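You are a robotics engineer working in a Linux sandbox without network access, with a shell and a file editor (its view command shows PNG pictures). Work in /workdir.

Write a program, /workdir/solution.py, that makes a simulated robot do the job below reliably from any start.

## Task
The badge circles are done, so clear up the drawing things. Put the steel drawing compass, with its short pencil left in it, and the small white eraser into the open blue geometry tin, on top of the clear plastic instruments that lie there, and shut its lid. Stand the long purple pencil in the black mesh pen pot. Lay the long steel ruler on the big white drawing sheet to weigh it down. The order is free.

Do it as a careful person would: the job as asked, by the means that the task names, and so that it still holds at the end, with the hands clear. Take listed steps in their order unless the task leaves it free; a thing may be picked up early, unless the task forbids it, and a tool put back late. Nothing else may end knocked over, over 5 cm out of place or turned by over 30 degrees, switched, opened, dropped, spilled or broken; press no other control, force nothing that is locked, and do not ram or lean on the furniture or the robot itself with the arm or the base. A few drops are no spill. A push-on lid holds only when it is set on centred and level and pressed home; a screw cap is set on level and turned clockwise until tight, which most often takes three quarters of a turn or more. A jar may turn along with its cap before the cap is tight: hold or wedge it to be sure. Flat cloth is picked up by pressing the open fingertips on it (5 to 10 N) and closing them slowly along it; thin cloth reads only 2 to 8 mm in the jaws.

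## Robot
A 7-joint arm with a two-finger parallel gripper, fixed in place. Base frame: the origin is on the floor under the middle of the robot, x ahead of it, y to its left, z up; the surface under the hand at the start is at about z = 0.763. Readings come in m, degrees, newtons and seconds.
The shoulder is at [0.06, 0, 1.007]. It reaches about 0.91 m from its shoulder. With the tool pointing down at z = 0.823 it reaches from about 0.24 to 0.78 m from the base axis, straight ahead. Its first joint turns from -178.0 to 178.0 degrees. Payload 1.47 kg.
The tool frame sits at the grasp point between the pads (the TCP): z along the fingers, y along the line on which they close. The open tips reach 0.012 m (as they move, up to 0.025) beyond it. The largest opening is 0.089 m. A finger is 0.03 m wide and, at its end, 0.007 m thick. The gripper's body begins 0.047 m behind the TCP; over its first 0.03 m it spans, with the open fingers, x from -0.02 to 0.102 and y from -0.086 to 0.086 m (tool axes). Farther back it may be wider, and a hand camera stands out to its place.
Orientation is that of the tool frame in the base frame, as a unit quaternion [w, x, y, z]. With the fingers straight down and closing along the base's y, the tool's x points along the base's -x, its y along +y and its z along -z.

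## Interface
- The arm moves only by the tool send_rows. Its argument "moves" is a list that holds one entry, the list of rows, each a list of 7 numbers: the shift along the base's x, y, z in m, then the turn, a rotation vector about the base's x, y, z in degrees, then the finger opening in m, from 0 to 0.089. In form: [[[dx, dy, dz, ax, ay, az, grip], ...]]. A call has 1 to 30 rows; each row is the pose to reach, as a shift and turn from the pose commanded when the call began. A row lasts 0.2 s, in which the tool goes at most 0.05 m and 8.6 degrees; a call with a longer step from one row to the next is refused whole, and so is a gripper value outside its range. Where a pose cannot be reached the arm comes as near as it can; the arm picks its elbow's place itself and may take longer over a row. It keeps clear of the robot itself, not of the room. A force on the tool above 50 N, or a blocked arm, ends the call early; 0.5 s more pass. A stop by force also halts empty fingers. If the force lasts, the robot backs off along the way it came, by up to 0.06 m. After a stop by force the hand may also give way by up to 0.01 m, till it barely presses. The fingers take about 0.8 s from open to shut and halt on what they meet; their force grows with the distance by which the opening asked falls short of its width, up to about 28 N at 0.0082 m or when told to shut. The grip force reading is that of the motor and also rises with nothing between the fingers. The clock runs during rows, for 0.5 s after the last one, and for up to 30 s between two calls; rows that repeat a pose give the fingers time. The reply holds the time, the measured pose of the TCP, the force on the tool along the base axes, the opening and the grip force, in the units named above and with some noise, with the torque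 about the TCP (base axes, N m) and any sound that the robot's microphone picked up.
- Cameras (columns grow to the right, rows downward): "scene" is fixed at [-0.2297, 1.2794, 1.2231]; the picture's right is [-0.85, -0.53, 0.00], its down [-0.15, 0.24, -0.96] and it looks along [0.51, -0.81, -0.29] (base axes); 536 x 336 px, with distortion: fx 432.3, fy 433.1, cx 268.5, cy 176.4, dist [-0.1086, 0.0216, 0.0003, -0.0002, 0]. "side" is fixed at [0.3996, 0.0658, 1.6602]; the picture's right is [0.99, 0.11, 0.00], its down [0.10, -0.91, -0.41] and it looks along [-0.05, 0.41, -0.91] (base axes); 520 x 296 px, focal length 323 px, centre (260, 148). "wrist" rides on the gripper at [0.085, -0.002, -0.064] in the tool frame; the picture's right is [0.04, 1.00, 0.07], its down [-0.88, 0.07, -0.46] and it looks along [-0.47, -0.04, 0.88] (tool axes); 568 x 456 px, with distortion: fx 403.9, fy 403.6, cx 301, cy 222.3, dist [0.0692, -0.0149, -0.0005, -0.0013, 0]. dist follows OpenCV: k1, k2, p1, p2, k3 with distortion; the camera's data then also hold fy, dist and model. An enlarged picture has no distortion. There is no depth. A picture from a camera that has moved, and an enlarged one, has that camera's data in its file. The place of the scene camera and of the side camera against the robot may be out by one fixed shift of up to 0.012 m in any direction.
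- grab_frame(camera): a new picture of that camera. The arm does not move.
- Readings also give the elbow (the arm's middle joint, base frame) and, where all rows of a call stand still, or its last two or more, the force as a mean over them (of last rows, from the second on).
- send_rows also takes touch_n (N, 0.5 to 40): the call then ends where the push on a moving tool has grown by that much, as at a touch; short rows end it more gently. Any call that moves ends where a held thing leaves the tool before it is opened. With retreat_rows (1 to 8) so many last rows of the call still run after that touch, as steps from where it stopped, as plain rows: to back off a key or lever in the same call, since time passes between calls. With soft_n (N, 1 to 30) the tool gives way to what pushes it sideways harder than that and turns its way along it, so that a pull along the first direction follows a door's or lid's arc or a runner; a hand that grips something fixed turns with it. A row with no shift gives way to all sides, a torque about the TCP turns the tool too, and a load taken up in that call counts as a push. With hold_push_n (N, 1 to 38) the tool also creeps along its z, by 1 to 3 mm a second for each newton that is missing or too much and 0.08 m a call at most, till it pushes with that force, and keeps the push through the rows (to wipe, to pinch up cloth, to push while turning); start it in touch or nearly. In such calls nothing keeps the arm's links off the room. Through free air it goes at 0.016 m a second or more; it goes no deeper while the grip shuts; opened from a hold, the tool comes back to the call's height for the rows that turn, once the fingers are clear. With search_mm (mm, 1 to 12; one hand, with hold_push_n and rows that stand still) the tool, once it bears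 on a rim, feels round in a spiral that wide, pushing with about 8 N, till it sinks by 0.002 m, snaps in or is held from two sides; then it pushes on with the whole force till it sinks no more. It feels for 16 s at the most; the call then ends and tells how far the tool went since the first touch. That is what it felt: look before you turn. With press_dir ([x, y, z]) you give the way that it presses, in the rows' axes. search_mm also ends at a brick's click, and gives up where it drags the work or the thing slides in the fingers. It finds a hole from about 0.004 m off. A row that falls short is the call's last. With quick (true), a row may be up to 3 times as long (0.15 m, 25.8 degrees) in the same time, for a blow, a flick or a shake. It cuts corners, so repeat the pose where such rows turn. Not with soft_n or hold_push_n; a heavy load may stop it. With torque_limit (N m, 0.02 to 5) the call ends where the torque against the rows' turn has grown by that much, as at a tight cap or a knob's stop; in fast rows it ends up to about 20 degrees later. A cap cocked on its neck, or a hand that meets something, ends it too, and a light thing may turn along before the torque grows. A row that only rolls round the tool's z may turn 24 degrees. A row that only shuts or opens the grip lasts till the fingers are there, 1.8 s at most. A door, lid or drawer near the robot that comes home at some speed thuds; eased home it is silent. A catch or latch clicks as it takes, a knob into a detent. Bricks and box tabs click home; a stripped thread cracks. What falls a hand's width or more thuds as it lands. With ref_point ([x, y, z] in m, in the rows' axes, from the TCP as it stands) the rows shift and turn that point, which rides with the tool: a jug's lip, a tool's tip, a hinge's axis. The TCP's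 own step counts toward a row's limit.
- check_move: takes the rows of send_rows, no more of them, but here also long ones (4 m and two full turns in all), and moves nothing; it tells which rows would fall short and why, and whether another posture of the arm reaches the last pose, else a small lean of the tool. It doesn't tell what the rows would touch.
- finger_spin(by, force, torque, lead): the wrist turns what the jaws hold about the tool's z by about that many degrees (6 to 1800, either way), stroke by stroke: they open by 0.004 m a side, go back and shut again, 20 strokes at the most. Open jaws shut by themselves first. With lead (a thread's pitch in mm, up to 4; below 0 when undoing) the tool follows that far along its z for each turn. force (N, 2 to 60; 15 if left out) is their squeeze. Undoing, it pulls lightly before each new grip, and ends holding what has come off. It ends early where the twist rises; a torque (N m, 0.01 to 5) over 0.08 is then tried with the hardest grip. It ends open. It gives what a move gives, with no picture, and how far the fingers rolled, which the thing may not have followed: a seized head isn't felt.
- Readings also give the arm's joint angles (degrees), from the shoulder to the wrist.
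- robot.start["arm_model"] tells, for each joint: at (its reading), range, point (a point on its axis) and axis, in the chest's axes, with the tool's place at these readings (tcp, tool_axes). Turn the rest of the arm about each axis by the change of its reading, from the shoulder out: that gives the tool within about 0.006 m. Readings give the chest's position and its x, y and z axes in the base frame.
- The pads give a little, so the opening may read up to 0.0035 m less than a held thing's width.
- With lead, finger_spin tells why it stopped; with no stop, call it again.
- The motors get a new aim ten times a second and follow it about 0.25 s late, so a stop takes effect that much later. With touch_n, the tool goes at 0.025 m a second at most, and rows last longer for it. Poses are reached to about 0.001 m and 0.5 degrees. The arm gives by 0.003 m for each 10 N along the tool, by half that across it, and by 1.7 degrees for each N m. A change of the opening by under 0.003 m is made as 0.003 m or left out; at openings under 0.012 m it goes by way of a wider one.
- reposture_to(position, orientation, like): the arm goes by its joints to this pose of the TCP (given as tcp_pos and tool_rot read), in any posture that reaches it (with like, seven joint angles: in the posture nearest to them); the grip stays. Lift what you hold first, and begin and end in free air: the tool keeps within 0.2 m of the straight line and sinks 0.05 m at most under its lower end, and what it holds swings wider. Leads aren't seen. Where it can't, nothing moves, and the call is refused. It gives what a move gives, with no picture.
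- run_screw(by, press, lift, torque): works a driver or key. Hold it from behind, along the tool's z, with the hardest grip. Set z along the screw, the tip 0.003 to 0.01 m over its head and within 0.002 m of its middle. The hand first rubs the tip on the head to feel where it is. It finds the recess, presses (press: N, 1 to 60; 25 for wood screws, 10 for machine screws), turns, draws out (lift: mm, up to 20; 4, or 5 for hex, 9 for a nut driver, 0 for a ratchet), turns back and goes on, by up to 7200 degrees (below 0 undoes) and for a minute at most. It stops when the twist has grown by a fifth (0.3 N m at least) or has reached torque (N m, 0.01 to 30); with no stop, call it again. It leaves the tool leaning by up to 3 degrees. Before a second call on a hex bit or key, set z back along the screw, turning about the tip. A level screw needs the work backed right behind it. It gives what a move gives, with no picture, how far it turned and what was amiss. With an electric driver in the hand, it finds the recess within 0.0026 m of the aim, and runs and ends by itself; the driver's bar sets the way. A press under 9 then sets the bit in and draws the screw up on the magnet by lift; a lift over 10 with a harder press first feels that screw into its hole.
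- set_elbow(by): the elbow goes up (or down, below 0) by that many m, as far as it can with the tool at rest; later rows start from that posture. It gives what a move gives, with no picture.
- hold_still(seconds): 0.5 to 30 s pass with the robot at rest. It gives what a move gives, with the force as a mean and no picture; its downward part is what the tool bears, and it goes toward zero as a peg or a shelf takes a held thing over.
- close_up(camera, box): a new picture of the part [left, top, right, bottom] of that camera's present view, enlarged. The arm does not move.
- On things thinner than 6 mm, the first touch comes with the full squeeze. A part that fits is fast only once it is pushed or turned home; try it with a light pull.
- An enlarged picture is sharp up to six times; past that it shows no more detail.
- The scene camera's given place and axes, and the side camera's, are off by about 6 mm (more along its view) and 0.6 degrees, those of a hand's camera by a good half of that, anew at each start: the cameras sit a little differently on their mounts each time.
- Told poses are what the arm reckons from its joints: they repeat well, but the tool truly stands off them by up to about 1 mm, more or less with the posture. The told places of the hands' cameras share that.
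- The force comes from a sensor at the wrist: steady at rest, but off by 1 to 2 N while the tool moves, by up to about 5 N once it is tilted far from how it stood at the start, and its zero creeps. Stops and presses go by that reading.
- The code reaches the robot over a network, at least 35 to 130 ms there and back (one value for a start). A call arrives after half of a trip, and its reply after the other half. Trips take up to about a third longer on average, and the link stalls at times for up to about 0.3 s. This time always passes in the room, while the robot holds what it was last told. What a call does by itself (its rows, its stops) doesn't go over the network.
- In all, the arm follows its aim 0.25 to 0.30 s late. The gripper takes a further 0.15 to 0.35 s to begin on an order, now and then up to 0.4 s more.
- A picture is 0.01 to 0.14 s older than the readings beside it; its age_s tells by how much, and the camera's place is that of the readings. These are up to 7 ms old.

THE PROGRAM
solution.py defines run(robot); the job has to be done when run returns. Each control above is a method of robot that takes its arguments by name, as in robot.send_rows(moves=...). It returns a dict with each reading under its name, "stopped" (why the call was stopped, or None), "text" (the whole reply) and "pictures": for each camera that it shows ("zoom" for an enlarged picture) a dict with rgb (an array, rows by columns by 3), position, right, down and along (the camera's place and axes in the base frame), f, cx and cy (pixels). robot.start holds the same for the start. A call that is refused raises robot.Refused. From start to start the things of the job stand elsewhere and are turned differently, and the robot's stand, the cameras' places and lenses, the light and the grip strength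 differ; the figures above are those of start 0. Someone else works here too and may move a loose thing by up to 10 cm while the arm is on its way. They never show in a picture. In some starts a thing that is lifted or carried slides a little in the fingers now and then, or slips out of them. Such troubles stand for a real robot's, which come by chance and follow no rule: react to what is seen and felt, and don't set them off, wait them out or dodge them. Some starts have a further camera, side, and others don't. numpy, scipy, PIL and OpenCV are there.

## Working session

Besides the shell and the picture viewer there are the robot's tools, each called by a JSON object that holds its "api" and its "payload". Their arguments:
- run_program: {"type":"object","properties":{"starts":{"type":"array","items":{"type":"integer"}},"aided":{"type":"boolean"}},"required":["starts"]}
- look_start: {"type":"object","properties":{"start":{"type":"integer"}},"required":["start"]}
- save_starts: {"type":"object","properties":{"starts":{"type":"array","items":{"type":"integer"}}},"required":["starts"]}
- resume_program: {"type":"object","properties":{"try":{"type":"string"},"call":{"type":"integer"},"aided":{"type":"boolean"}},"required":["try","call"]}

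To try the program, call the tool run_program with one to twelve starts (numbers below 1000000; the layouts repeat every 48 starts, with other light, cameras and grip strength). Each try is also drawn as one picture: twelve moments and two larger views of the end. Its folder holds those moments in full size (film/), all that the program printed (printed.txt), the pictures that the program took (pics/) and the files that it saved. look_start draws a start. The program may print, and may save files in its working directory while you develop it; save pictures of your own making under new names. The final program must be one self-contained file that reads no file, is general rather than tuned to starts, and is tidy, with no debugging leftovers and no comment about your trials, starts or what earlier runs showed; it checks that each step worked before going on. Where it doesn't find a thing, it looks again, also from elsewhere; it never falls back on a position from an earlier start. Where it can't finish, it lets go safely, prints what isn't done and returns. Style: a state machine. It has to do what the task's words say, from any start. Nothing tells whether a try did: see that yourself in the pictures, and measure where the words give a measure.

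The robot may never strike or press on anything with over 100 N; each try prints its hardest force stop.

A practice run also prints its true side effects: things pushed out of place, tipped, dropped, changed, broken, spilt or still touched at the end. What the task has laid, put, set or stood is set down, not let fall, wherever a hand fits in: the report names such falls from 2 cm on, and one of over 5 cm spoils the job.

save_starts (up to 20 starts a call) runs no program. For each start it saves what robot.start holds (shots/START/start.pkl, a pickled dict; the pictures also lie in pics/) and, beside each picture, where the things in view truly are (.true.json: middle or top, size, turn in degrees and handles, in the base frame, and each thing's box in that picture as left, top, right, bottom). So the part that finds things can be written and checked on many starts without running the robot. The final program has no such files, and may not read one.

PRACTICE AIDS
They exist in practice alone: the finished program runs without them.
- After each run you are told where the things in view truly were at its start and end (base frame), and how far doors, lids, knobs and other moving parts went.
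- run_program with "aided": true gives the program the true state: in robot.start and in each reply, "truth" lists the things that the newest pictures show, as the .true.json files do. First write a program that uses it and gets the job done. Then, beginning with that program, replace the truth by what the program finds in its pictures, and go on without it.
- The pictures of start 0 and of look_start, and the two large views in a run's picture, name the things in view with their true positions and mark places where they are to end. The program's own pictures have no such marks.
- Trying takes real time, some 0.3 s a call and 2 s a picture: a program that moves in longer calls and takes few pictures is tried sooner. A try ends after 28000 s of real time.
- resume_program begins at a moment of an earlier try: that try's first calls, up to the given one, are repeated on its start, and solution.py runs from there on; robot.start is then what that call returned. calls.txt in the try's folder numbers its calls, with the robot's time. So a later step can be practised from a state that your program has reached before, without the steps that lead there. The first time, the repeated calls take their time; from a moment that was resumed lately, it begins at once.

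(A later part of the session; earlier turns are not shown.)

View /workdir/tmp/m.png

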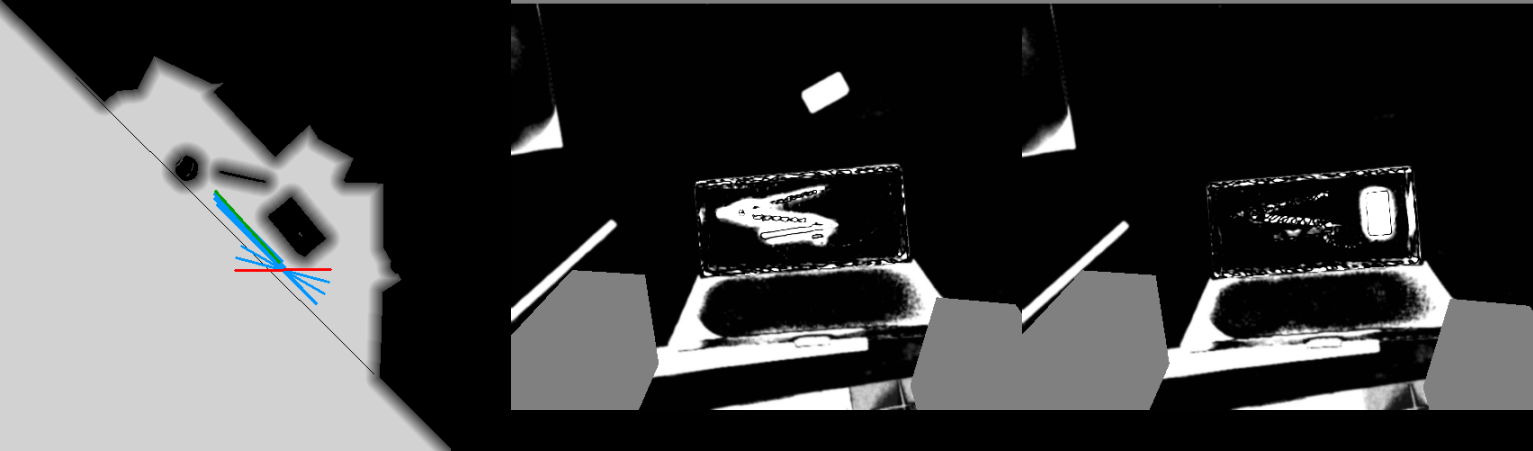

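```bash
cd /workdir && wc -l src/* && cat build.sh && cat src/a_base.py
```

```text
  147 src/a_base.py
  378 src/b_vision.py
  112 src/c_arm.py
  260 src/d_desk.py
  395 src/e_job.py
 1292 total
#!/bin/bash
# ./build.sh [dev ["'chore', ..."]]
cd /workdir
cat src/[a-e]_*.py > solution.py
if [ "$1" = dev ]; then echo "SKIP=[$2]" >> solution.py; cat dev/debug.py >> solution.py; fi
python3 -c "import solution"
"""Clears up the drawing things on the desk.

The compass and the eraser go into the geometry tin and its lid is shut, the
long pencil is stood in the pen pot, and the steel ruler is laid on the sheet.
Things are found with the wrist camera, heights by touch.
Lengths are in metres and angles in degrees, in the base frame.
"""
import heapq
from collections import Counter, namedtuple
from itertools import combinations, islice, product

import cv2
import numpy as np
from scipy.ndimage import distance_transform_edt, map_coordinates, maximum_filter1d
from scipy.optimize import minimize
from scipy.spatial.transform import Rotation

UP = np.array([0.0, 0.0, 1.0])
SHOULDER = np.array([0.06, 0.0, 0.0])   # foot of the arm's first axis
ROUGH_DESK_Z = 0.763                    # only until the desk has been measured
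CAMERA = (0.085, 0.0, -0.064)           # about where it sits in the tool frame
FINGER_HALF_WIDTH = 0.015
WIDE_OPEN = 0.089

TIN_LENGTH, TIN_WIDTH, TIN_HEIGHT = 0.190, 0.088, 0.022
POT_RADIUS, POT_HEIGHT = 0.040, 0.098
RULER_LENGTH, RULER_WIDTH = 0.318, 0.026
SHEET_LENGTH, SHEET_WIDTH = 0.297, 0.210
PENCIL_LENGTH = 0.165


# ------------------------------------------------------------------ geometry

def unit(v):
    return np.asarray(v, float) / np.linalg.norm(v)


def flat(v):
    return np.array([v[0], v[1], 0.0])


def at_height(p, z):
    return np.array([p[0], p[1], z])


def cos(angle):
    return np.cos(np.radians(angle))


def sin(angle):
    return np.sin(np.radians(angle))


def heading(angle):
    return np.array([cos(angle), sin(angle), 0.0])


def bearing(v):
    return float(np.degrees(np.arctan2(v[1], v[0])))


def azimuth(p):
    return bearing(p - SHOULDER)


def distance(a, b):
    """Distance in the plane of the desk."""
    return float(np.hypot(a[0] - b[0], a[1] - b[1]))


def wrap(angle):
    return (angle + 180.0) % 360.0 - 180.0


def turn(axis, angle):
    return cv2.Rodrigues(unit(axis) * np.radians(angle))[0]


def tool(yaw, pitch=0.0):
    """Fingers down and the camera towards yaw; pitch swings the tips that way."""
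    x = heading(yaw)
    return np.column_stack([x, np.cross(x, UP), -UP]) @ turn([0, 1, 0], pitch)


def tip_reach(opening):
    """How far the fingertips reach past the TCP; their links swing on an arc."""
    return np.sqrt(0.055 ** 2 - (opening / 2 - 0.009) ** 2) - 0.030


def lattice(xs, ys, zs):
    return np.array(list(product(xs, ys, zs)), float)


class Place:
    """Where a thing lies on the desk and, if it was seen, how well its shape fitted."""

    def __init__(self, at, yaw, shape=None, score=0.0, seen=1.0):
        self.at, self.yaw = np.asarray(at, float), yaw
        self.shape, self.score, self.seen = shape, score, seen
        self.along, self.across = heading(yaw), heading(yaw + 90)
        self.axes = np.array([self.along, self.across, UP])

    def world(self, points):
        return self.at + np.asarray(points, float) @ self.axes

    def local(self, points):
        return (np.asarray(points, float) - self.at) @ self.axes.T

    def body(self):
        """Points just inside the thing's outline."""
        layer = self.shape.layers[0]
        return self.world(layer.points[layer.weights > 0])


class Pose(namedtuple("Pose", "tcp axes")):
    """A pose of the tool; the columns of axes are its x, y and z."""

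    def world(self, points):
        return self.tcp + np.asarray(points, float) @ self.axes.T

    def local(self, points):
        return (np.asarray(points, float) - self.tcp) @ self.axes

    def shifted(self, shift):
        return Pose(self.tcp + shift, self.axes)

    def raised(self, height):
        return self.shifted(UP * height)

    def turned(self, centre, axis, angle):
        rotation = turn(axis, angle)
        return Pose(centre + rotation @ (self.tcp - centre), rotation @ self.axes)

    def carried(self, start, goal):
        """The pose that goes along with a thing from one place to another."""
        return self.turned(start.at, UP, goal.yaw - start.yaw).shifted(goal.at - start.at)


def pose_with(tool_point, point, axes):
    """The pose with these axes that puts a point of the tool at a point of the room."""
    return Pose(point - axes @ np.asarray(tool_point, float), axes)


class Setback(Exception):
    """A step did not go as it should."""
```

```bash
cd /workdir && cat src/b_vision.py
```

```text
# -------------------------------------------------------------------- vision

def ramp(value, low, high):
    return np.clip((value - low) / (high - low), 0.0, 1.0).astype(np.float32)


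def blur(image, sigma):
    return cv2.GaussianBlur(image, (0, 0), sigma)


class Optics:
    """What has been measured of the wrist camera and of the desk under it."""

    def __init__(self):
        self.shift = np.zeros(3)    # error of the camera's place, in its own axes
        self.twist = np.zeros(3)    # error of its axes, as a rotation vector
        self.white = np.ones(3, np.float32)
        self.desk_z = ROUGH_DESK_Z


class View:
    """A picture of the wrist camera, with its geometry and its colour cues."""

    def __init__(self, picture, optics, pose, opening):
        self.rgb, self.optics = picture["rgb"], optics
        self.told_place = np.array(picture["position"], float)
        self.told_axes = np.array([picture[k] for k in ("right", "down", "along")], float)
        self.focal = np.array([picture["f"], picture.get("fy", picture["f"])])
        self.centre = np.array([picture["cx"], picture["cy"]])
        self.dist = np.array(picture.get("dist", np.zeros(5)), float)
        self.valid = np.ones(self.rgb.shape[:2], np.float32)
        self.valid[:4] = 0
        self._cues = None
        gap, tip = opening / 2, tip_reach(opening)
        pad = lattice((-0.018, 0.018), (gap - 0.004, gap + 0.016), (tip - 0.04, tip + 0.004))
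        link = lattice((-0.02, 0.02), (gap - 0.004, gap + 0.045), (tip - 0.06, tip - 0.028))
        for part, side in product((pad, link), (-1, 1)):
            self.valid[self.silhouette(pose.world(part * [1, side, 1]))] = 0

    def camera(self):
        axes = cv2.Rodrigues(self.optics.twist)[0] @ self.told_axes
        return self.told_place + self.optics.shift @ self.told_axes, axes

    def project(self, points):
        place, axes = self.camera()
        local = (points - place) @ axes.T
        xy = np.clip(local[..., :2] / np.maximum(local[..., 2:], 1e-3), -1.1, 1.1)
        x, y = xy[..., 0], xy[..., 1]
        k1, k2, p1, p2, k3 = self.dist
        r2 = x * x + y * y
        gain = 1 + r2 * (k1 + r2 * (k2 + r2 * k3))
        bent = np.stack([x * gain + 2 * p1 * x * y + p2 * (r2 + 2 * x * x),
                         y * gain + 2 * p2 * x * y + p1 * (r2 + 2 * y * y)], axis=-1)
        return bent * self.focal + self.centre

    def on_desk(self, pixels):
        """The points of the desk's plane that these pixels show."""
        place, axes = self.camera()
        bent = ((pixels - self.centre) / self.focal).reshape(-1, 1, 2)
        xy = cv2.undistortPoints(bent, np.eye(3), self.dist).reshape(-1, 2)
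        rays = np.column_stack([xy, np.ones(len(xy))]) @ axes
        return place + rays * (self.optics.desk_z - place[2]) / rays[:, 2:]

    def silhouette(self, points):
        mask = np.zeros(self.valid.shape, np.uint8)
        hull = cv2.convexHull(np.round(self.project(points) * 8).astype(np.int32))
        return cv2.fillConvexPoly(mask, hull, 1, shift=3) > 0

    def plan(self, image, grid):
        """The image redrawn on a grid of points."""
        return cv2.remap(image, self.project(grid).astype(np.float32), None, cv2.INTER_LINEAR)

    def cue(self, name):
        """Two channels: +1 where the cue holds, -1 where not, 0 where unseen; and what is seen."""
        if self._cues is None:
            self._cues = {key: np.dstack([blur(2 * value - 1, 0.8) * self.valid, self.valid])
                          for key, value in self._colour_cues().items()}
        return self._cues[name]

    def mark_changes(self, tin, earlier, tin_then):
        """Within the shiny tin, only what is new since an earlier view counts as a thing."""
        pixels = np.indices(self.valid.shape)[::-1].reshape(2, -1).T
        then = tin_then.world(tin.local(self.on_desk(pixels))).reshape(self.rgb.shape)
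        new, old = (np.log(blur(rgb.astype(np.float32), 1.0) + 15)
                    for rgb in (self.rgb, earlier.plan(earlier.rgb, then)))
        within = self.silhouette(tin.world(lattice((-1, 1), (-1, 1), (0, 1))
                                           * [TIN_LENGTH / 2, TIN_WIDTH / 2, TIN_HEIGHT]))
        change = (new - old)[within]
        change = ramp(np.abs(change - np.median(change, axis=0)).max(axis=1), 0.05, 0.15)
        for name in ("thing", "bright"):
            self.cue(name)[within, 0] = (2 * change - 1) * self.valid[within]

    def _colour_cues(self):
        pixels_per_m = self.focal[0] / max(self.told_place[2] - self.optics.desk_z, 0.15)
        rgb = blur(self.rgb.astype(np.float32), 0.7)
        burnt = ramp(rgb.min(axis=2, keepdims=True), 225, 250)
        red, green, blue = np.moveaxis(rgb / (self.optics.white * (1 - burnt) + burnt), 2, 0)
        light = (red + green + blue) / 3 + 6
        redness = (red - (green + blue) / 2) / light

        # Glare pales the wood, so redness counts against that of the wood nearby.
        span = np.ones((int(0.045 * pixels_per_m) | 1,) * 2, np.uint8)
        usual = np.clip(cv2.morphologyEx(blur(redness, 2), cv2.MORPH_CLOSE, span), 0.22, 0.6)
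        not_wood = ramp(redness / usual, 0.8, 0.3)
        wood = (1 - not_wood) * self.valid + 1e-4
        wood_red = blur(red * wood, 25) / blur(wood, 25)

        # On broad grey ground, such as paper or tin, a thing shows by its shade.
        broad = cv2.morphologyEx(cv2.medianBlur(not_wood, 5), cv2.MORPH_OPEN, span)
        ground = cv2.medianBlur(np.clip(light, 1, 255).astype(np.uint8),
                                int(0.08 * pixels_per_m) | 1)
        odd = ramp(np.abs(np.log(light / ground)), 0.05, 0.16)
        purple = ramp(np.minimum(blue - green - 0.12 * light, 3 * (red - green)) / light,
                      0.04, 0.2)
        return {"not_wood": not_wood,
                "thing": not_wood * np.maximum.reduce([ramp(broad, 0.7, 0.4), odd, purple]),
                "red": ramp(redness, 0.1, 0.7),
                "bright": ramp(green / wood_red, 0.6, 0.9),
                "blue": ramp(np.minimum(blue - red, 2.5 * (green - red)) / light, 0.2, 0.45),
                "purple": purple}


def desk_grid(middle, half, step):
    offsets = np.arange(-half, half + step / 2, step)
    x, y = np.meshgrid(offsets, offsets)
    return middle + np.stack([x, y, np.zeros_like(x)], axis=-1)


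def mosaic(views, cue, grid):
    """A cue on a grid of points, averaged over the views, and which of the points are seen."""
    total, count = np.moveaxis(sum(view.plan(view.cue(cue), grid) for view in views), 2, 0)
    return total / np.maximum(count, 1), np.minimum(count, 1)


def match_grain(first, second):
    """Pairs of pixels at which two views show the same spot of the desk's grain."""
    step, half, reach = 0.001, 24, 46
    middle = at_height((first.told_place + second.told_place) / 2, first.optics.desk_z)
    grid = desk_grid(middle, 0.32, step)
    plans, usable = [], np.zeros(grid.shape[:2], bool)
    usable[reach:-reach, reach:-reach] = True
    for view in (first, second):
        grey = view.plan(np.log(view.rgb.astype(np.float32).mean(axis=2) + 10), grid)
        plans.append(np.clip(blur(grey, 1.2) - blur(grey, 4), -0.06, 0.06))
        nearby = cv2.blur(view.plan(view.cue("not_wood"), grid), (2 * half + 11,) * 2)
        usable &= (nearby[..., 0] < -0.8) & (nearby[..., 1] > 0.999)
    here, there = [], []
    for row, col in np.argwhere(usable[::half, ::half]) * half:
        patch = plans[0][row - half:row + half + 1, col - half:col + half + 1]
        window = plans[1][row - reach:row + reach + 1, col - reach:col + reach + 1]
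        likeness = cv2.matchTemplate(window, patch, cv2.TM_CCOEFF_NORMED)
        peak = np.maximum(likeness - 0.8 * likeness.max(), 0)
        if likeness.max() > 0.5 and np.count_nonzero(peak) < 25:
            dy, dx = (np.indices(peak.shape) * peak).sum(axis=(1, 2)) / peak.sum() - reach + half
            here.append(grid[row, col])
            there.append(grid[row, col] + [dx * step, dy * step, 0])
    return (first.project(np.reshape(here, (-1, 3))),
            second.project(np.reshape(there, (-1, 3))))


def calibrate(optics, views, height_doubt):
    """Corrects the camera's mount and the desk's height so that the views agree.

    Returns the number of spots on which they then agree."""
    pairs = [(i, j, *match_grain(views[i], views[j]))
             for i, j in combinations(range(len(views)), 2)]
    pairs = [pair for pair in pairs if len(pair[2])]
    if not pairs:
        return 0
    rough_z, noise = optics.desk_z, 0.0005
    doubt = np.array([0.003] * 3 + [0.006] * 3 + [height_doubt] + [0.0003] * 2 * len(views))

    def gaps(x):
        error = x * doubt
        optics.shift, optics.twist, optics.desk_z = error[:3], error[3:6], rough_z + error[6]
        arm = error[7:].reshape(-1, 2)
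        return np.concatenate([(views[i].on_desk(here) - views[j].on_desk(there))[:, :2]
                               + arm[i] - arm[j] for i, j, here, there in pairs]) / noise

    x, nudges = np.zeros(len(doubt)), np.eye(len(doubt))
    for tolerance in (16, 8, 4, 2, 1, 1):
        gap = gaps(x)
        slopes = np.array([(gaps(x + 0.1 * nudge) - gap).ravel() / 0.1 for nudge in nudges])
        weighted = slopes / np.repeat(1 + (gap ** 2).sum(axis=1) / tolerance ** 2, 2)
        x -= np.linalg.solve(weighted @ slopes.T + nudges, weighted @ gap.ravel() + x)
    return np.count_nonzero(np.linalg.norm(gaps(x), axis=1) < 2)


Layer = namedtuple("Layer", "cue points weights")
Shape = namedtuple("Shape", "layers period")    # period: the turn after which it looks the same


def slab(length, width):
    """Signed distance from a rectangle."""
    return lambda x, y: np.maximum(np.abs(x) - length / 2, np.abs(y) - width / 2)


def rods(*parts):
    """Signed distance from round-ended rods, each (x0, y0, x1, y1, radius) in mm."""
    def gap(x, y):
        gaps = []
        for x0, y0, x1, y1, radius in np.array(parts) / 1000:
            dx, dy = x1 - x0, y1 - y0
            t = np.clip(((x - x0) * dx + (y - y0) * dy) / (dx * dx + dy * dy + 1e-12), 0, 1)
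            gaps.append(np.hypot(x - x0 - t * dx, y - y0 - t * dy) - radius)
        return np.min(gaps, axis=0)
    return gap


def outline(cue, gap, height, band=0.004, inside=1.0, outside=-1.0, where=None):
    """Points on both sides of an outline, weighted by what the cue should be there."""
    grid = desk_grid(UP * height, 0.18, 0.0007).reshape(-1, 3)
    if where:
        grid = grid[where(grid[:, 0], grid[:, 1])]
    gaps = gap(grid[:, 0], grid[:, 1])
    points, weights = [], []
    for weight, chosen in ((inside, (gaps < 0) & (gaps > -band)),
                           (outside, (gaps > 0.0007) & (gaps < band + 0.0007))):
        if weight:
            some = np.random.default_rng(0).permutation(grid[chosen])[:900]
            points.append(some)
            weights.append(np.full(len(some), weight / len(some)))
    return Layer(cue, np.concatenate(points), np.concatenate(weights))


def compass_shape(side):
    """The compass from its pivot, points towards +x and its short pencil on that side of y."""
    gap = rods((-21, 0, -8, 0, 2.5), (-1, 0, 1, 0, 8), (0, 0, 80, -16.5, 1.9),
               (0, 0, 70, 14.3, 2.1), (22, 24.3, 76, 20.4, 3.8), (69, 29, 75, 29, 3))
    return Shape([outline("thing", lambda x, y: gap(x, side * y), 0.006)], 360)


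def pot_rim(x, y):
    return np.abs(np.hypot(x, y) - POT_RADIUS + 0.0015) - 0.0018


def pot_floor(x, y):
    return np.hypot(x, y) - POT_RADIUS + 0.001


ERASER = Shape([outline("thing", slab(0.040, 0.020), 0.009, band=0.006),
                outline("thing", slab(0.040, 0.020), 0.009, 0.006, 0.5, -0.5,
                        lambda x, y: np.abs(y) < 0.004),
                outline("bright", slab(0.040, 0.020), 0.009, 0.006, 0.6, -0.6)], 180)
PENCIL = Shape([outline("purple", slab(PENCIL_LENGTH - 0.016, 0.0075), 0.004)], 180)
RULER = Shape([outline("thing", slab(RULER_LENGTH, RULER_WIDTH), 0.001),
               outline("thing", slab(RULER_LENGTH, RULER_WIDTH), 0.001, 0.006, 0.15, -0.15,
                       lambda x, y: np.abs(y) < 0.006)], 180)
SHEET = Shape([outline("not_wood", slab(SHEET_LENGTH, SHEET_WIDTH), 0.0, 0.008),
               outline("bright", slab(SHEET_LENGTH, SHEET_WIDTH), 0.0, 0.1, 0.5, 0)], 180)
POT = Shape([outline("not_wood", pot_rim, POT_HEIGHT, 0.003,
                     where=lambda x, y: np.hypot(x, y) > POT_RADIUS - 0.003),
             outline("not_wood", pot_floor, 0.006, 0.006, 0.7, -0.7),
             outline("not_wood", pot_floor, 0.006, 0.04, 0.4, 0),
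             outline("bright", pot_floor, 0.006, 0.04, -0.4, 0)], 0)
# The tin's hinge runs along its +y side.
TIN = Shape([outline("not_wood", slab(TIN_LENGTH, TIN_WIDTH), TIN_HEIGHT,
                     where=lambda x, y: y < 0.03),
             outline("blue", slab(TIN_LENGTH, TIN_WIDTH), TIN_HEIGHT, 0.03, -0.3, 0,
                     lambda x, y: y < 0.02),
             outline("blue", lambda x, y: slab(TIN_LENGTH, 0.006)(x, y - 0.049), 0.05,
                     inside=0.3, outside=0)], 360)
SHUT_TIN = Shape([outline("blue", slab(TIN_LENGTH + 0.003, TIN_WIDTH + 0.003),
                          TIN_HEIGHT + 0.002)], 180)


def fit(views, guess):
    """The best place for a shape close to a guess."""
    layers = guess.shape.layers
    whole = sum(np.abs(layer.weights).sum() for layer in layers)

    def moved(x):
        place = Place(guess.at + flat(x) * 0.003, guess.yaw + 2 * x[2], guess.shape, seen=0.0)
        for layer in layers:
            cue, seen = mosaic(views, layer.cue, place.world(layer.points[None]))
            place.score += cue[0] @ layer.weights / whole
            place.seen += seen[0] @ np.abs(layer.weights) / whole
        return place

    options = {"initial_simplex": np.vstack([np.zeros(3), np.eye(3)]), "xatol": 0.04, "fatol": 1e-3}
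    return moved(minimize(lambda x: -moved(x).score, np.zeros(3), method="Nelder-Mead",
                          options=options).x)


def search(views, shape, middle, radius, avoid=()):
    """The best place for a shape within a radius of a point, at any turn."""
    size = max(np.hypot(*layer.points[:, :2].T).max() for layer in shape.layers)
    step = 0.002 if size < 0.1 else 0.003
    half = int(size / step) + 2
    grid = desk_grid(middle, radius + size, step)
    plans = [mosaic(views, layer.cue, grid + UP * layer.points[0, 2])[0] for layer in shape.layers]
    allowed = np.linalg.norm(grid - middle, axis=-1) <= radius
    for point in avoid:
        allowed &= np.linalg.norm(grid - point, axis=-1) > 0.1
    guesses = []
    for yaw in np.arange(0, max(shape.period, 1), min(10, np.degrees(2.2 * step / size))):
        score = np.zeros(allowed.shape, np.float32)
        for layer, plan in zip(shape.layers, plans):
            cells = np.round(Place(np.zeros(3), yaw).world(layer.points) / step).astype(int) + half
            kernel = np.zeros((2 * half + 1,) * 2, np.float32)
            np.add.at(kernel, (cells[:, 1], cells[:, 0]), layer.weights)
            score += cv2.filter2D(plan, -1, kernel, borderType=cv2.BORDER_CONSTANT)
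        _, top, _, (col, row) = cv2.minMaxLoc(score, allowed.astype(np.uint8))
        guesses.append(Place(grid[row, col], yaw, shape, top))
    guesses.sort(key=lambda place: -place.score)
    return best_of(fit(views, guess) for guess in guesses[:3])


def best_of(places):
    return max(places, key=lambda place: place.score)


def lid_point(tin, angle, out, proud=0.0, along=0.0):
    """A point of the lid at an opening angle: out from the hinge and proud of its outside."""
    return tin.world([along, TIN_WIDTH / 2 + 0.001 - out * cos(angle) + proud * sin(angle),
                      TIN_HEIGHT + out * sin(angle) + proud * cos(angle)])


def lid_angle(view, tin):
    """The opening angle at which the lid best covers what is blue."""
    def cover(angle):
        corners = lattice((0, TIN_WIDTH + 0.003), (-0.007, 0.002),
                              (-TIN_LENGTH / 2, TIN_LENGTH / 2))
        return blue[view.silhouette(np.array([lid_point(tin, angle, *c) for c in corners]))].sum()

    blue = cv2.morphologyEx(view.cue("blue")[..., 0], cv2.MORPH_CLOSE, np.ones((9, 9), np.uint8))
    return max(range(0, 121), key=cover)


def paper_colour(views):
    """The colour cast of the camera, as the brightest broad white patch shows it."""
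    pixels = np.concatenate([view.rgb for view in views])
    whiteness = cv2.erode(cv2.blur(pixels, (5, 5)).min(axis=2), np.ones((61, 61), np.uint8))
    colour = np.median(pixels[whiteness >= 0.85 * whiteness.max()], axis=0)
    return (colour / colour.mean()).astype(np.float32)


def desk_edge(views, desk_z):
    """The desk's near edge, as a place on it whose x axis points into the desk."""
    step = 0.001
    depths, offsets = np.arange(0.1, 0.55, step), np.arange(-0.4, 0.4, 0.008)
    cells = lattice(depths, offsets, [0]).reshape(len(depths), -1, 3)

    def sharpest_step(yaw):
        cue, seen = mosaic(views, "red", Place(UP * desk_z, yaw).world(cells))
        red = (cue + seen).sum(axis=1) / (2 * np.maximum(seen.sum(axis=1), 10))
        # No wood may show in a broad band on the robot's side of the edge.
        band = np.lib.stride_tricks.sliding_window_view(red, 70)
        rise = band[:, 64:].mean(axis=1) - band[:, :63].max(axis=1)
        halfway = (band[rise.argmax(), 64:].mean() + band[rise.argmax(), :55].mean()) / 2
        depth = depths[rise.argmax() + np.argmax(band[rise.argmax()] > halfway)]
        return Place(UP * desk_z + heading(yaw) * depth, yaw, score=rise.max())

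    ahead = bearing(sum(view.told_place for view in views))
    rough = best_of(map(sharpest_step, ahead + np.arange(-45, 46, 1.5)))
    return best_of(map(sharpest_step, rough.yaw + np.arange(-1.2, 1.3, 0.2)))


class Room:
    """A map of the desk that tells how far a point is from anything but bare wood."""

    STEP = 0.003

    def __init__(self, views, edge, ruler=None):
        """A ruler, if given, is left out of the map, as is the air before the edge."""
        self.grid = desk_grid(edge.at, 0.75, self.STEP)
        taken = np.all([mosaic([view], "not_wood", self.grid)[0] >= 0 for view in views], axis=0)
        taken &= edge.local(self.grid)[..., 0] > 0.005
        if ruler:
            x, y, _ = np.moveaxis(ruler.local(self.grid), 2, 0)
            taken &= slab(RULER_LENGTH, RULER_WIDTH)(x, y) > 0.005
        self.gaps = distance_transform_edt(~taken) * self.STEP

    def around(self, points):
        cells = (points - self.grid[0, 0])[..., 1::-1] / self.STEP
        return map_coordinates(self.gaps, np.moveaxis(cells, -1, 0), order=1)
```

```bash
cd /workdir && cat src/c_arm.py src/d_desk.py
```

```text
# ----------------------------------------------------------------------- arm

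def hand_points(opening):
    """Points on the outside of the hand, in the tool frame: tips, links, camera, box and body."""
    gap = opening / 2
    return np.vstack([
        lattice((-0.015, 0.015), (-gap - 0.007, gap + 0.007), [tip_reach(opening)]),
        lattice((-0.02, 0.02), (-gap - 0.046, -gap - 0.02, gap + 0.02, gap + 0.046), [-0.035]),
        lattice((0.06, 0.105), (-0.045, 0, 0.045), (-0.047, -0.09)),
        lattice([-0.055], (-0.04, 0, 0.04), (-0.075, -0.115)),
        lattice((-0.045, 0.045), (-0.045, 0.045), (-0.16, -0.2, -0.24))])


def swing(start, goal):
    """Poses that lead round the arm's first axis and keep the wrist off its stop."""
    def polar(pose):
        angle = azimuth(pose.tcp)
        attitude = Rotation.from_matrix(turn(UP, -angle) @ pose.axes @ tool(0).T)
        return np.array([angle, distance(pose.tcp, SHOULDER), pose.tcp[2],
                         *attitude.as_euler("XYZ", degrees=True)])

    def pose_of(angle, radius, z, *attitude):
        rotation = Rotation.from_euler("XYZ", attitude, degrees=True).as_matrix()
        return Pose(SHOULDER + heading(angle) * radius + UP * z,
                    turn(UP, angle) @ rotation @ tool(0))

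    first, last = polar(start), polar(goal)
    count = max(np.linalg.norm(goal.tcp - start.tcp) / 0.025, np.abs(last - first).max() / 6)
    return [pose_of(*values) for values in np.linspace(first, last, int(count) + 2)]


def between(start, goal):
    """The shift and the turn, as a rotation vector, that lead from one pose to another."""
    spin = Rotation.from_matrix(goal.axes @ start.axes.T).as_rotvec(degrees=True)
    return goal.tcp - start.tcp, spin


class Arm:
    """Moves the tool through poses and keeps the newest readings."""

    def __init__(self, robot):
        self.robot, self.grip = robot, WIDE_OPEN
        self._note(robot.start)

    def _note(self, reply):
        axes = Rotation.from_quat(np.roll(reply["tool_rot"], -1)).as_matrix()
        self.pose = Pose(np.array(reply["tcp_pos"], float), axes)
        self.opening, self.force = reply["grip_width"], np.array(reply["force"], float)
        self.joints = list(reply["joint angles"])
        self.stopped = reply.get("stopped") or ""
        self.heard_click = "click" in reply.get("text", "")

    def _row(self, pose):
        return [float(value) for value in (*np.concatenate(between(self.pose, pose)), self.grip)]

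    def _send(self, poses, step, **stops):
        path = [self.pose]
        for goal in poses:
            start = path[-1]
            shift, spin = between(start, goal)
            count = int(max(np.linalg.norm(shift) / step, np.linalg.norm(spin) / 6.5)) + 1
            path += [Pose(start.tcp + shift * part,
                          Rotation.from_rotvec(spin * part, degrees=True).as_matrix() @ start.axes)
                     for part in np.arange(1, count + 1) / count]
        for first in range(1, len(path), 30):
            if not self.is_at(path[first - 1], 0.008, 2):
                return
            rows = [self._row(pose) for pose in path[first:first + 30]]
            self._note(self.robot.send_rows(moves=[rows], **stops))
            if self.stopped:
                return

    def is_at(self, pose, slack, angle_slack):
        shift, spin = between(self.pose, pose)
        return np.linalg.norm(shift) < slack and np.linalg.norm(spin) < angle_slack

    def move(self, *poses, step=0.04, **stops):
        """Goes through the poses in straight lines, by at most a step in each row."""
        self._send(poses, step, **stops)
        if self.stopped or not self.is_at(poses[-1], 0.008, 4):
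            raise Setback(f"the arm did not get there: {self.stopped or 'out of reach'}")

    def feel_down(self, depth, force, step=0.001):
        """Lowers the tool slowly until it pushes with that force; tells whether it does."""
        self._send([self.pose.raised(-depth)], step, touch_n=force)
        return "force" in self.stopped

    def rise(self, height, step=0.01):
        self._send([self.pose.raised(height)], step)

        self.grip = opening
        self._send([self.pose], 1)

    def reaches(self, *poses):
        """Whether the arm can swing to the first pose and go on through the others."""
        route = swing(self.pose, poses[0])[5::8] + list(poses)
        return "would fall short" not in self.robot.check_move(moves=[list(map(self._row, route))])

    def straighten(self):
        """Undoes the twist that the upper arm gathers on its way; the tool keeps its pose."""
        if abs(self.joints[2]) + abs(self.joints[4]) > 20:
            quaternion = np.roll(Rotation.from_matrix(self.pose.axes).as_quat(), 1)
            self._note(self.robot.reposture_to(
                position=self.pose.tcp.tolist(), orientation=quaternion.tolist(),
                like=[azimuth(self.pose.tcp), 0, 0, 100, 0, 60, 0]))

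    def picture(self):
        self._send([self.pose] * 2, 1)
        return self.robot.grab_frame(camera="wrist")["pictures"]["wrist"]


# ---------------------------------------------------------------------- desk

# A fit has to score near_score close to where the thing was last, and far_score elsewhere.
# The camera looks down from look_height on the thing's point aim.
Thing = namedtuple("Thing", "shapes near_score far_score look_height aim", defaults=[(0, 0, 0)])
THINGS = {"tin": Thing([TIN, SHUT_TIN], 0.5, 0.55, 0.36, (0, -0.045, 0)),
          "pot": Thing([POT], 0.34, 0.38, 0.36),
          "compass": Thing([compass_shape(-1), compass_shape(1)], 0.45, 0.55, 0.28, (0.035, 0, 0)),
          "eraser": Thing([ERASER], 0.65, 0.8, 0.28),
          "pencil": Thing([PENCIL], 0.5, 0.6, 0.30),
          "ruler": Thing([RULER], 0.5, 0.6, 0.42),
          "sheet": Thing([SHEET], 0.6, 0.6, 0.44)}


class Desk:
    """What is known of the desk and the things on it, and the looking that finds it out."""

    def __init__(self, arm):
        self.arm, self.optics = arm, Optics()
        self.places = {}
        self.lid = 0                    # opening angle of the tin's lid
        self.pencil_stands = False
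        self.load = np.empty((0, 3))    # points of what the hand holds, in the tool frame
        self.edge = self.view = None
        self.overview = []

    @property
    def z(self):
        return self.optics.desk_z

    def heights(self, points, margin):
        """How high things stand within a margin around each of the points."""
        heights = np.zeros(len(points))
        if "tin" in self.places:
            x, y, _ = self.places["tin"].local(points).T
            heights[slab(TIN_LENGTH, TIN_WIDTH)(x, y) < margin] = TIN_HEIGHT
            lean = -TIN_WIDTH * cos(self.lid)
            lid = slab(TIN_LENGTH, abs(lean) + 0.01)(x, y - (TIN_WIDTH + lean) / 2)
            heights[lid < margin] = TIN_HEIGHT + (TIN_WIDTH + 0.01) * sin(self.lid)
        if "pot" in self.places:
            radius, top = (0.07, PENCIL_LENGTH) if self.pencil_stands else (POT_RADIUS, POT_HEIGHT)
            x, y, _ = self.places["pot"].local(points).T
            heights = np.maximum(heights, (np.hypot(x, y) < radius + margin) * (top + 0.005))
        return heights

    def is_clear(self, poses, opening):
        """Whether the hand above its fingers keeps off the tall things in these poses."""
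        points = np.vstack([pose.world(hand_points(opening)[4:]) for pose in poses])
        heights = self.heights(points, 0.012)
        return np.all((heights == 0) | (points[:, 2] > self.z + heights))

    def travel(self, goal):
        """Takes the hand and its load to a pose, over whatever stands in the way."""
        body = np.vstack([hand_points(max(self.arm.opening, self.arm.grip)), self.load])
        route = swing(self.arm.pose, goal)
        lifts = [np.max(self.z + self.heights(points, 0.03) + 0.018 - points[:, 2], initial=0.0)
                 for points in (pose.world(body) for pose in route)]
        self.arm.move(*map(Pose.raised, route, maximum_filter1d(lifts, 3)), goal)

    def look(self):
        self.view = View(self.arm.picture(), self.optics, self.arm.pose, self.arm.opening)
        return self.view

    def look_at(self, point, height, swivel=0.0):
        """Looks down on a point, or obliquely at it where the arm cannot get over it."""
        angle, radius = azimuth(point), distance(point, SHOULDER) - 0.03
        stand = np.clip(radius, 0.40, 0.74)
        axes = tool(angle + swivel, 28 + bearing([height, radius - stand]))
        if not len(self.load):
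            self.arm.grip = WIDE_OPEN
        self.travel(pose_with(CAMERA, SHOULDER + heading(angle) * stand + UP * (self.z + height),
                              axes))
        if height > 0.35 and not len(self.load):
            self.arm.straighten()
        return self.look()

    def sweep(self, radius, azimuths):
        """Takes a new overview from high above."""
        self.overview = [self.look_at(SHOULDER + heading(angle) * radius, 0.55)
                         for angle in azimuths]

    def spot_in_overview(self, name, avoid=()):
        middle = at_height(np.mean([view.told_place for view in self.overview], axis=0), self.z)
        return best_of(search(self.overview, shape, middle, 0.55, avoid)
                       for shape in THINGS[name].shapes)

    def _guesses(self, name):
        """Where to look for a thing, and the score it needs there."""
        thing = THINGS[name]
        if name in self.places:
            yield self.places[name], thing.near_score
        else:
            yield self.spot_in_overview(name), thing.far_score
        for radius, azimuths in ((0.62, (80, 55, 30, 5)), (0.46, (-5, 25, 60, 95))):
            self.sweep(radius, azimuths)
            likeliest = self.spot_in_overview(name)
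            yield likeliest, thing.far_score
            yield self.spot_in_overview(name, avoid=[likeliest.at]), thing.far_score

    def locate(self, name):
        """Finds a thing and measures its place from close above."""
        thing = THINGS[name]
        for guess, needed in self._guesses(name):
            aside = np.zeros(3)
            for side in (1, -1, 1):
                self.look_at(guess.world(thing.aim) + aside, thing.look_height)
                place = self.seek(name, guess.at, 0.13)
                if place.score > 0.7 * needed and distance(place.at, guess.at) > 0.04:
                    guess, aside = place, np.zeros(3)
                elif place.score > needed:
                    self.note(name, place, self.view)
                    return place
                else:
                    aside = heading(azimuth(guess.at) + 90 * side) * 0.06
        raise Setback(f"the {name} is not to be seen")

    def seek(self, name, point, radius):
        """The likeliest place of a thing near a point, in the newest view."""
        return best_of(search([self.view], shape, at_height(point, self.z), radius)
                       for shape in THINGS[name].shapes)

    def note(self, name, place, view):
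        self.places[name] = place
        if name == "tin":
            self.lid = 0 if place.shape is SHUT_TIN else lid_angle(view, place)

    def confirm(self, name):
        """Makes sure, from where the hand is, that a thing has not been moved."""
        known = self.places[name]
        place = fit([self.look()], known)
        if place.score < 0.3 * place.seen or distance(place.at, known.at) > 0.02:
            raise Setback(f"the {name} has been moved")

    def bare_spot(self):
        """The middle of the widest patch of bare desk within easy reach."""
        room = Room(self.overview, self.edge)
        radius = np.linalg.norm((room.grid - SHOULDER)[..., :2], axis=-1)
        gaps = np.minimum(room.gaps, self.edge.local(room.grid)[..., 0] - 0.04)
        best = np.argmax(gaps * (np.abs(radius - 0.54) < 0.09))
        return at_height(room.grid.reshape(-1, 3)[best], self.z)

    def survey(self):
        """Finds the tall things, the desk's height and edge, and the errors of the camera."""
        self.sweep(0.58, (88, 62, 36, 10))
        self.optics.white = paper_colour(self.overview)
        self.edge = desk_edge(self.overview, self.z)
        for name in ("tin", "pot"):
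            place = self.spot_in_overview(name)
            self.note(name, place, min(self.overview,
                                       key=lambda view: distance(view.told_place, place.at)))
        spot = self.bare_spot()
        low_views = [self.look_at(spot, 0.26, swivel) for swivel in (70, -70)]
        calibrate(self.optics, self.overview + low_views, 0.01)

        self.arm.grip = 0.02
        self.travel(pose_with((0, 0, tip_reach(0.02)), at_height(spot, self.z + 0.025),
                              tool(azimuth(spot))))
        if not self.arm.feel_down(0.045, 3, step=0.0015):
            raise Setback("the fingers did not meet the desk")
        felt_z = self.arm.pose.tcp[2] - tip_reach(self.arm.opening) - 0.0005
        self.arm.rise(0.04)
        if abs(felt_z - self.z) > 0.011:
            raise Setback("the fingers met something other than the desk")
        self.optics.desk_z = felt_z
        calibrate(self.optics, self.overview + low_views, 0.0001)
        self.edge = desk_edge(self.overview, self.z)


# --------------------------------------------------------------------- ruler

JUT_DEPTH = 0.032       # how far inside the edge the ruler's middle stays when its end juts out
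SCOOP_PITCH, SCOOP_OPENING = 32, 0.045


def face_grip(ruler, reach, side, pitch, depth):
    """The pose whose jaws take the ruler by its faces, coming from one side (+1 or -1).

    It grips at reach from the middle, with the ruler's far edge at depth ahead of the TCP."""
    z = -side * ruler.across * cos(pitch) - UP * sin(pitch)
    axes = np.column_stack([-ruler.along, np.cross(ruler.along, z), z])
    return pose_with((0, 0, depth), ruler.world([reach, -side * RULER_WIDTH / 2, 0]), axes)


Scoop = namedtuple("Scoop", "ruler reach side route")


def plan_scoop(desk, ruler, elbow_room=0.0):
    """How to take the ruler by the end that juts over the desk's edge, or None."""
    inward = desk.edge.along
    ruler = Place(ruler.at, ruler.yaw + 180 * (ruler.along @ inward > 0), RULER)
    inside, slant = desk.edge.local(ruler.at)[0], ruler.across @ inward
    reach = FINGER_HALF_WIDTH + (inside + 0.018 * abs(slant) + 0.008) / max(-ruler.along @ inward,
                                                                            0.01)
    if reach > 0.125:
        return None
    reach, side = max(reach, 0.075), -1 if slant > 0 else 1
    grip = face_grip(ruler, reach, side, SCOOP_PITCH, 0.021).raised(0.005)
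    beside = grip.shifted(side * ruler.across * 0.04)
    route = [face_grip(ruler, reach, side, 80, 0.03).raised(0.045), beside.raised(0.04), beside,
             grip]
    if (distance(grip.world([0, 0, -0.25]), SHOULDER) > 0.15 + elbow_room
            and desk.is_clear(route, SCOOP_OPENING) and desk.arm.reaches(*route)):
        return Scoop(ruler, reach, side, route)
    return None


def slides(desk, ruler):
    """Ways to slide the ruler past other things until it juts over the edge, easiest first."""
    cell, twist = 0.01, 15
    room = Room(desk.overview, desk.edge, ruler)
    depths, offsets = JUT_DEPTH + cell * np.arange(45), cell * np.arange(-60, 61)
    middles = desk.edge.world(lattice(depths, offsets, [0])).reshape(len(depths), -1, 3)
    yaws = desk.edge.yaw + np.arange(0, 180, twist)
    spine = np.linspace(-0.5, 0.5, 31) * (RULER_LENGTH - 0.012)
    gaps = np.array([room.around(middles[..., None, :] + np.outer(spine, heading(yaw))).min(axis=2)
                     for yaw in yaws]) - RULER_WIDTH / 2
    from_arm = np.linalg.norm((middles - SHOULDER)[..., :2], axis=2)
    from_pot = np.linalg.norm((middles - desk.places["pot"].at)[..., :2], axis=2)
    toll = (1 + 10 * ramp(gaps, 0.02, 0.004) + 200 * ramp(gaps, 0.004, -0.012)
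            + 50 * ramp(from_pot, 0.14, 0.08) + 200 * (np.abs(from_arm - 0.46) > 0.24))

    def place_of(node):
        return Place(middles[node[1:]], yaws[node[0]], RULER)

    nearest = np.linalg.norm(middles - ruler.at, axis=2).argmin()
    first = (round((ruler.yaw - yaws[0]) / twist) % len(yaws), *divmod(int(nearest), len(offsets)))
    moves = [(0, i, j, np.hypot(i, j)) for i, j in product((-1, 0, 1), repeat=2) if i or j]
    moves += [(-1, 0, 0, 6), (1, 0, 0, 6)]
    queue, came_from = [(0.0, first, first)], {}
    while queue:
        effort, node, before = heapq.heappop(queue)
        if node in came_from:
            continue
        came_from[node] = before
        if node[1] == 0 and node[2] % 3 == 0 and 0.6 < abs(cos(node[0] * twist)) < 0.9:
            way = [node]
            while way[-1] != first:
                way.append(came_from[way[-1]])
            yield effort, [ruler] + [place_of(step) for step in reversed(way)]
        for k, i, j, length in moves:
            after = ((node[0] + k) % len(yaws), node[1] + i, node[2] + j)
            if 0 <= after[1] < len(depths) and 0 <= after[2] < len(offsets):
                heapq.heappush(queue, (effort + length * toll[after], after, node))


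def walk(press, way, inward):
    """Poses of fingers that press on the ruler's middle and lead it along a way.

    A ruler under the fingers turns only about one of its ends, so each turn is made
    half about one end and half about the other."""
    poses = [press]
    for start, goal in zip(way, way[1:]):
        angle = wrap(2 * (goal.yaw - start.yaw)) / 2
        bulge = start.across * np.copysign(0.18 * sin(angle / 2), start.across @ inward)
        halfway = Place((start.at + goal.at) / 2 + bulge, start.yaw + angle / 2)
        poses += [poses[-1].carried(start, step)
                  for step in (halfway, Place(goal.at, start.yaw + angle))]
    return poses
```

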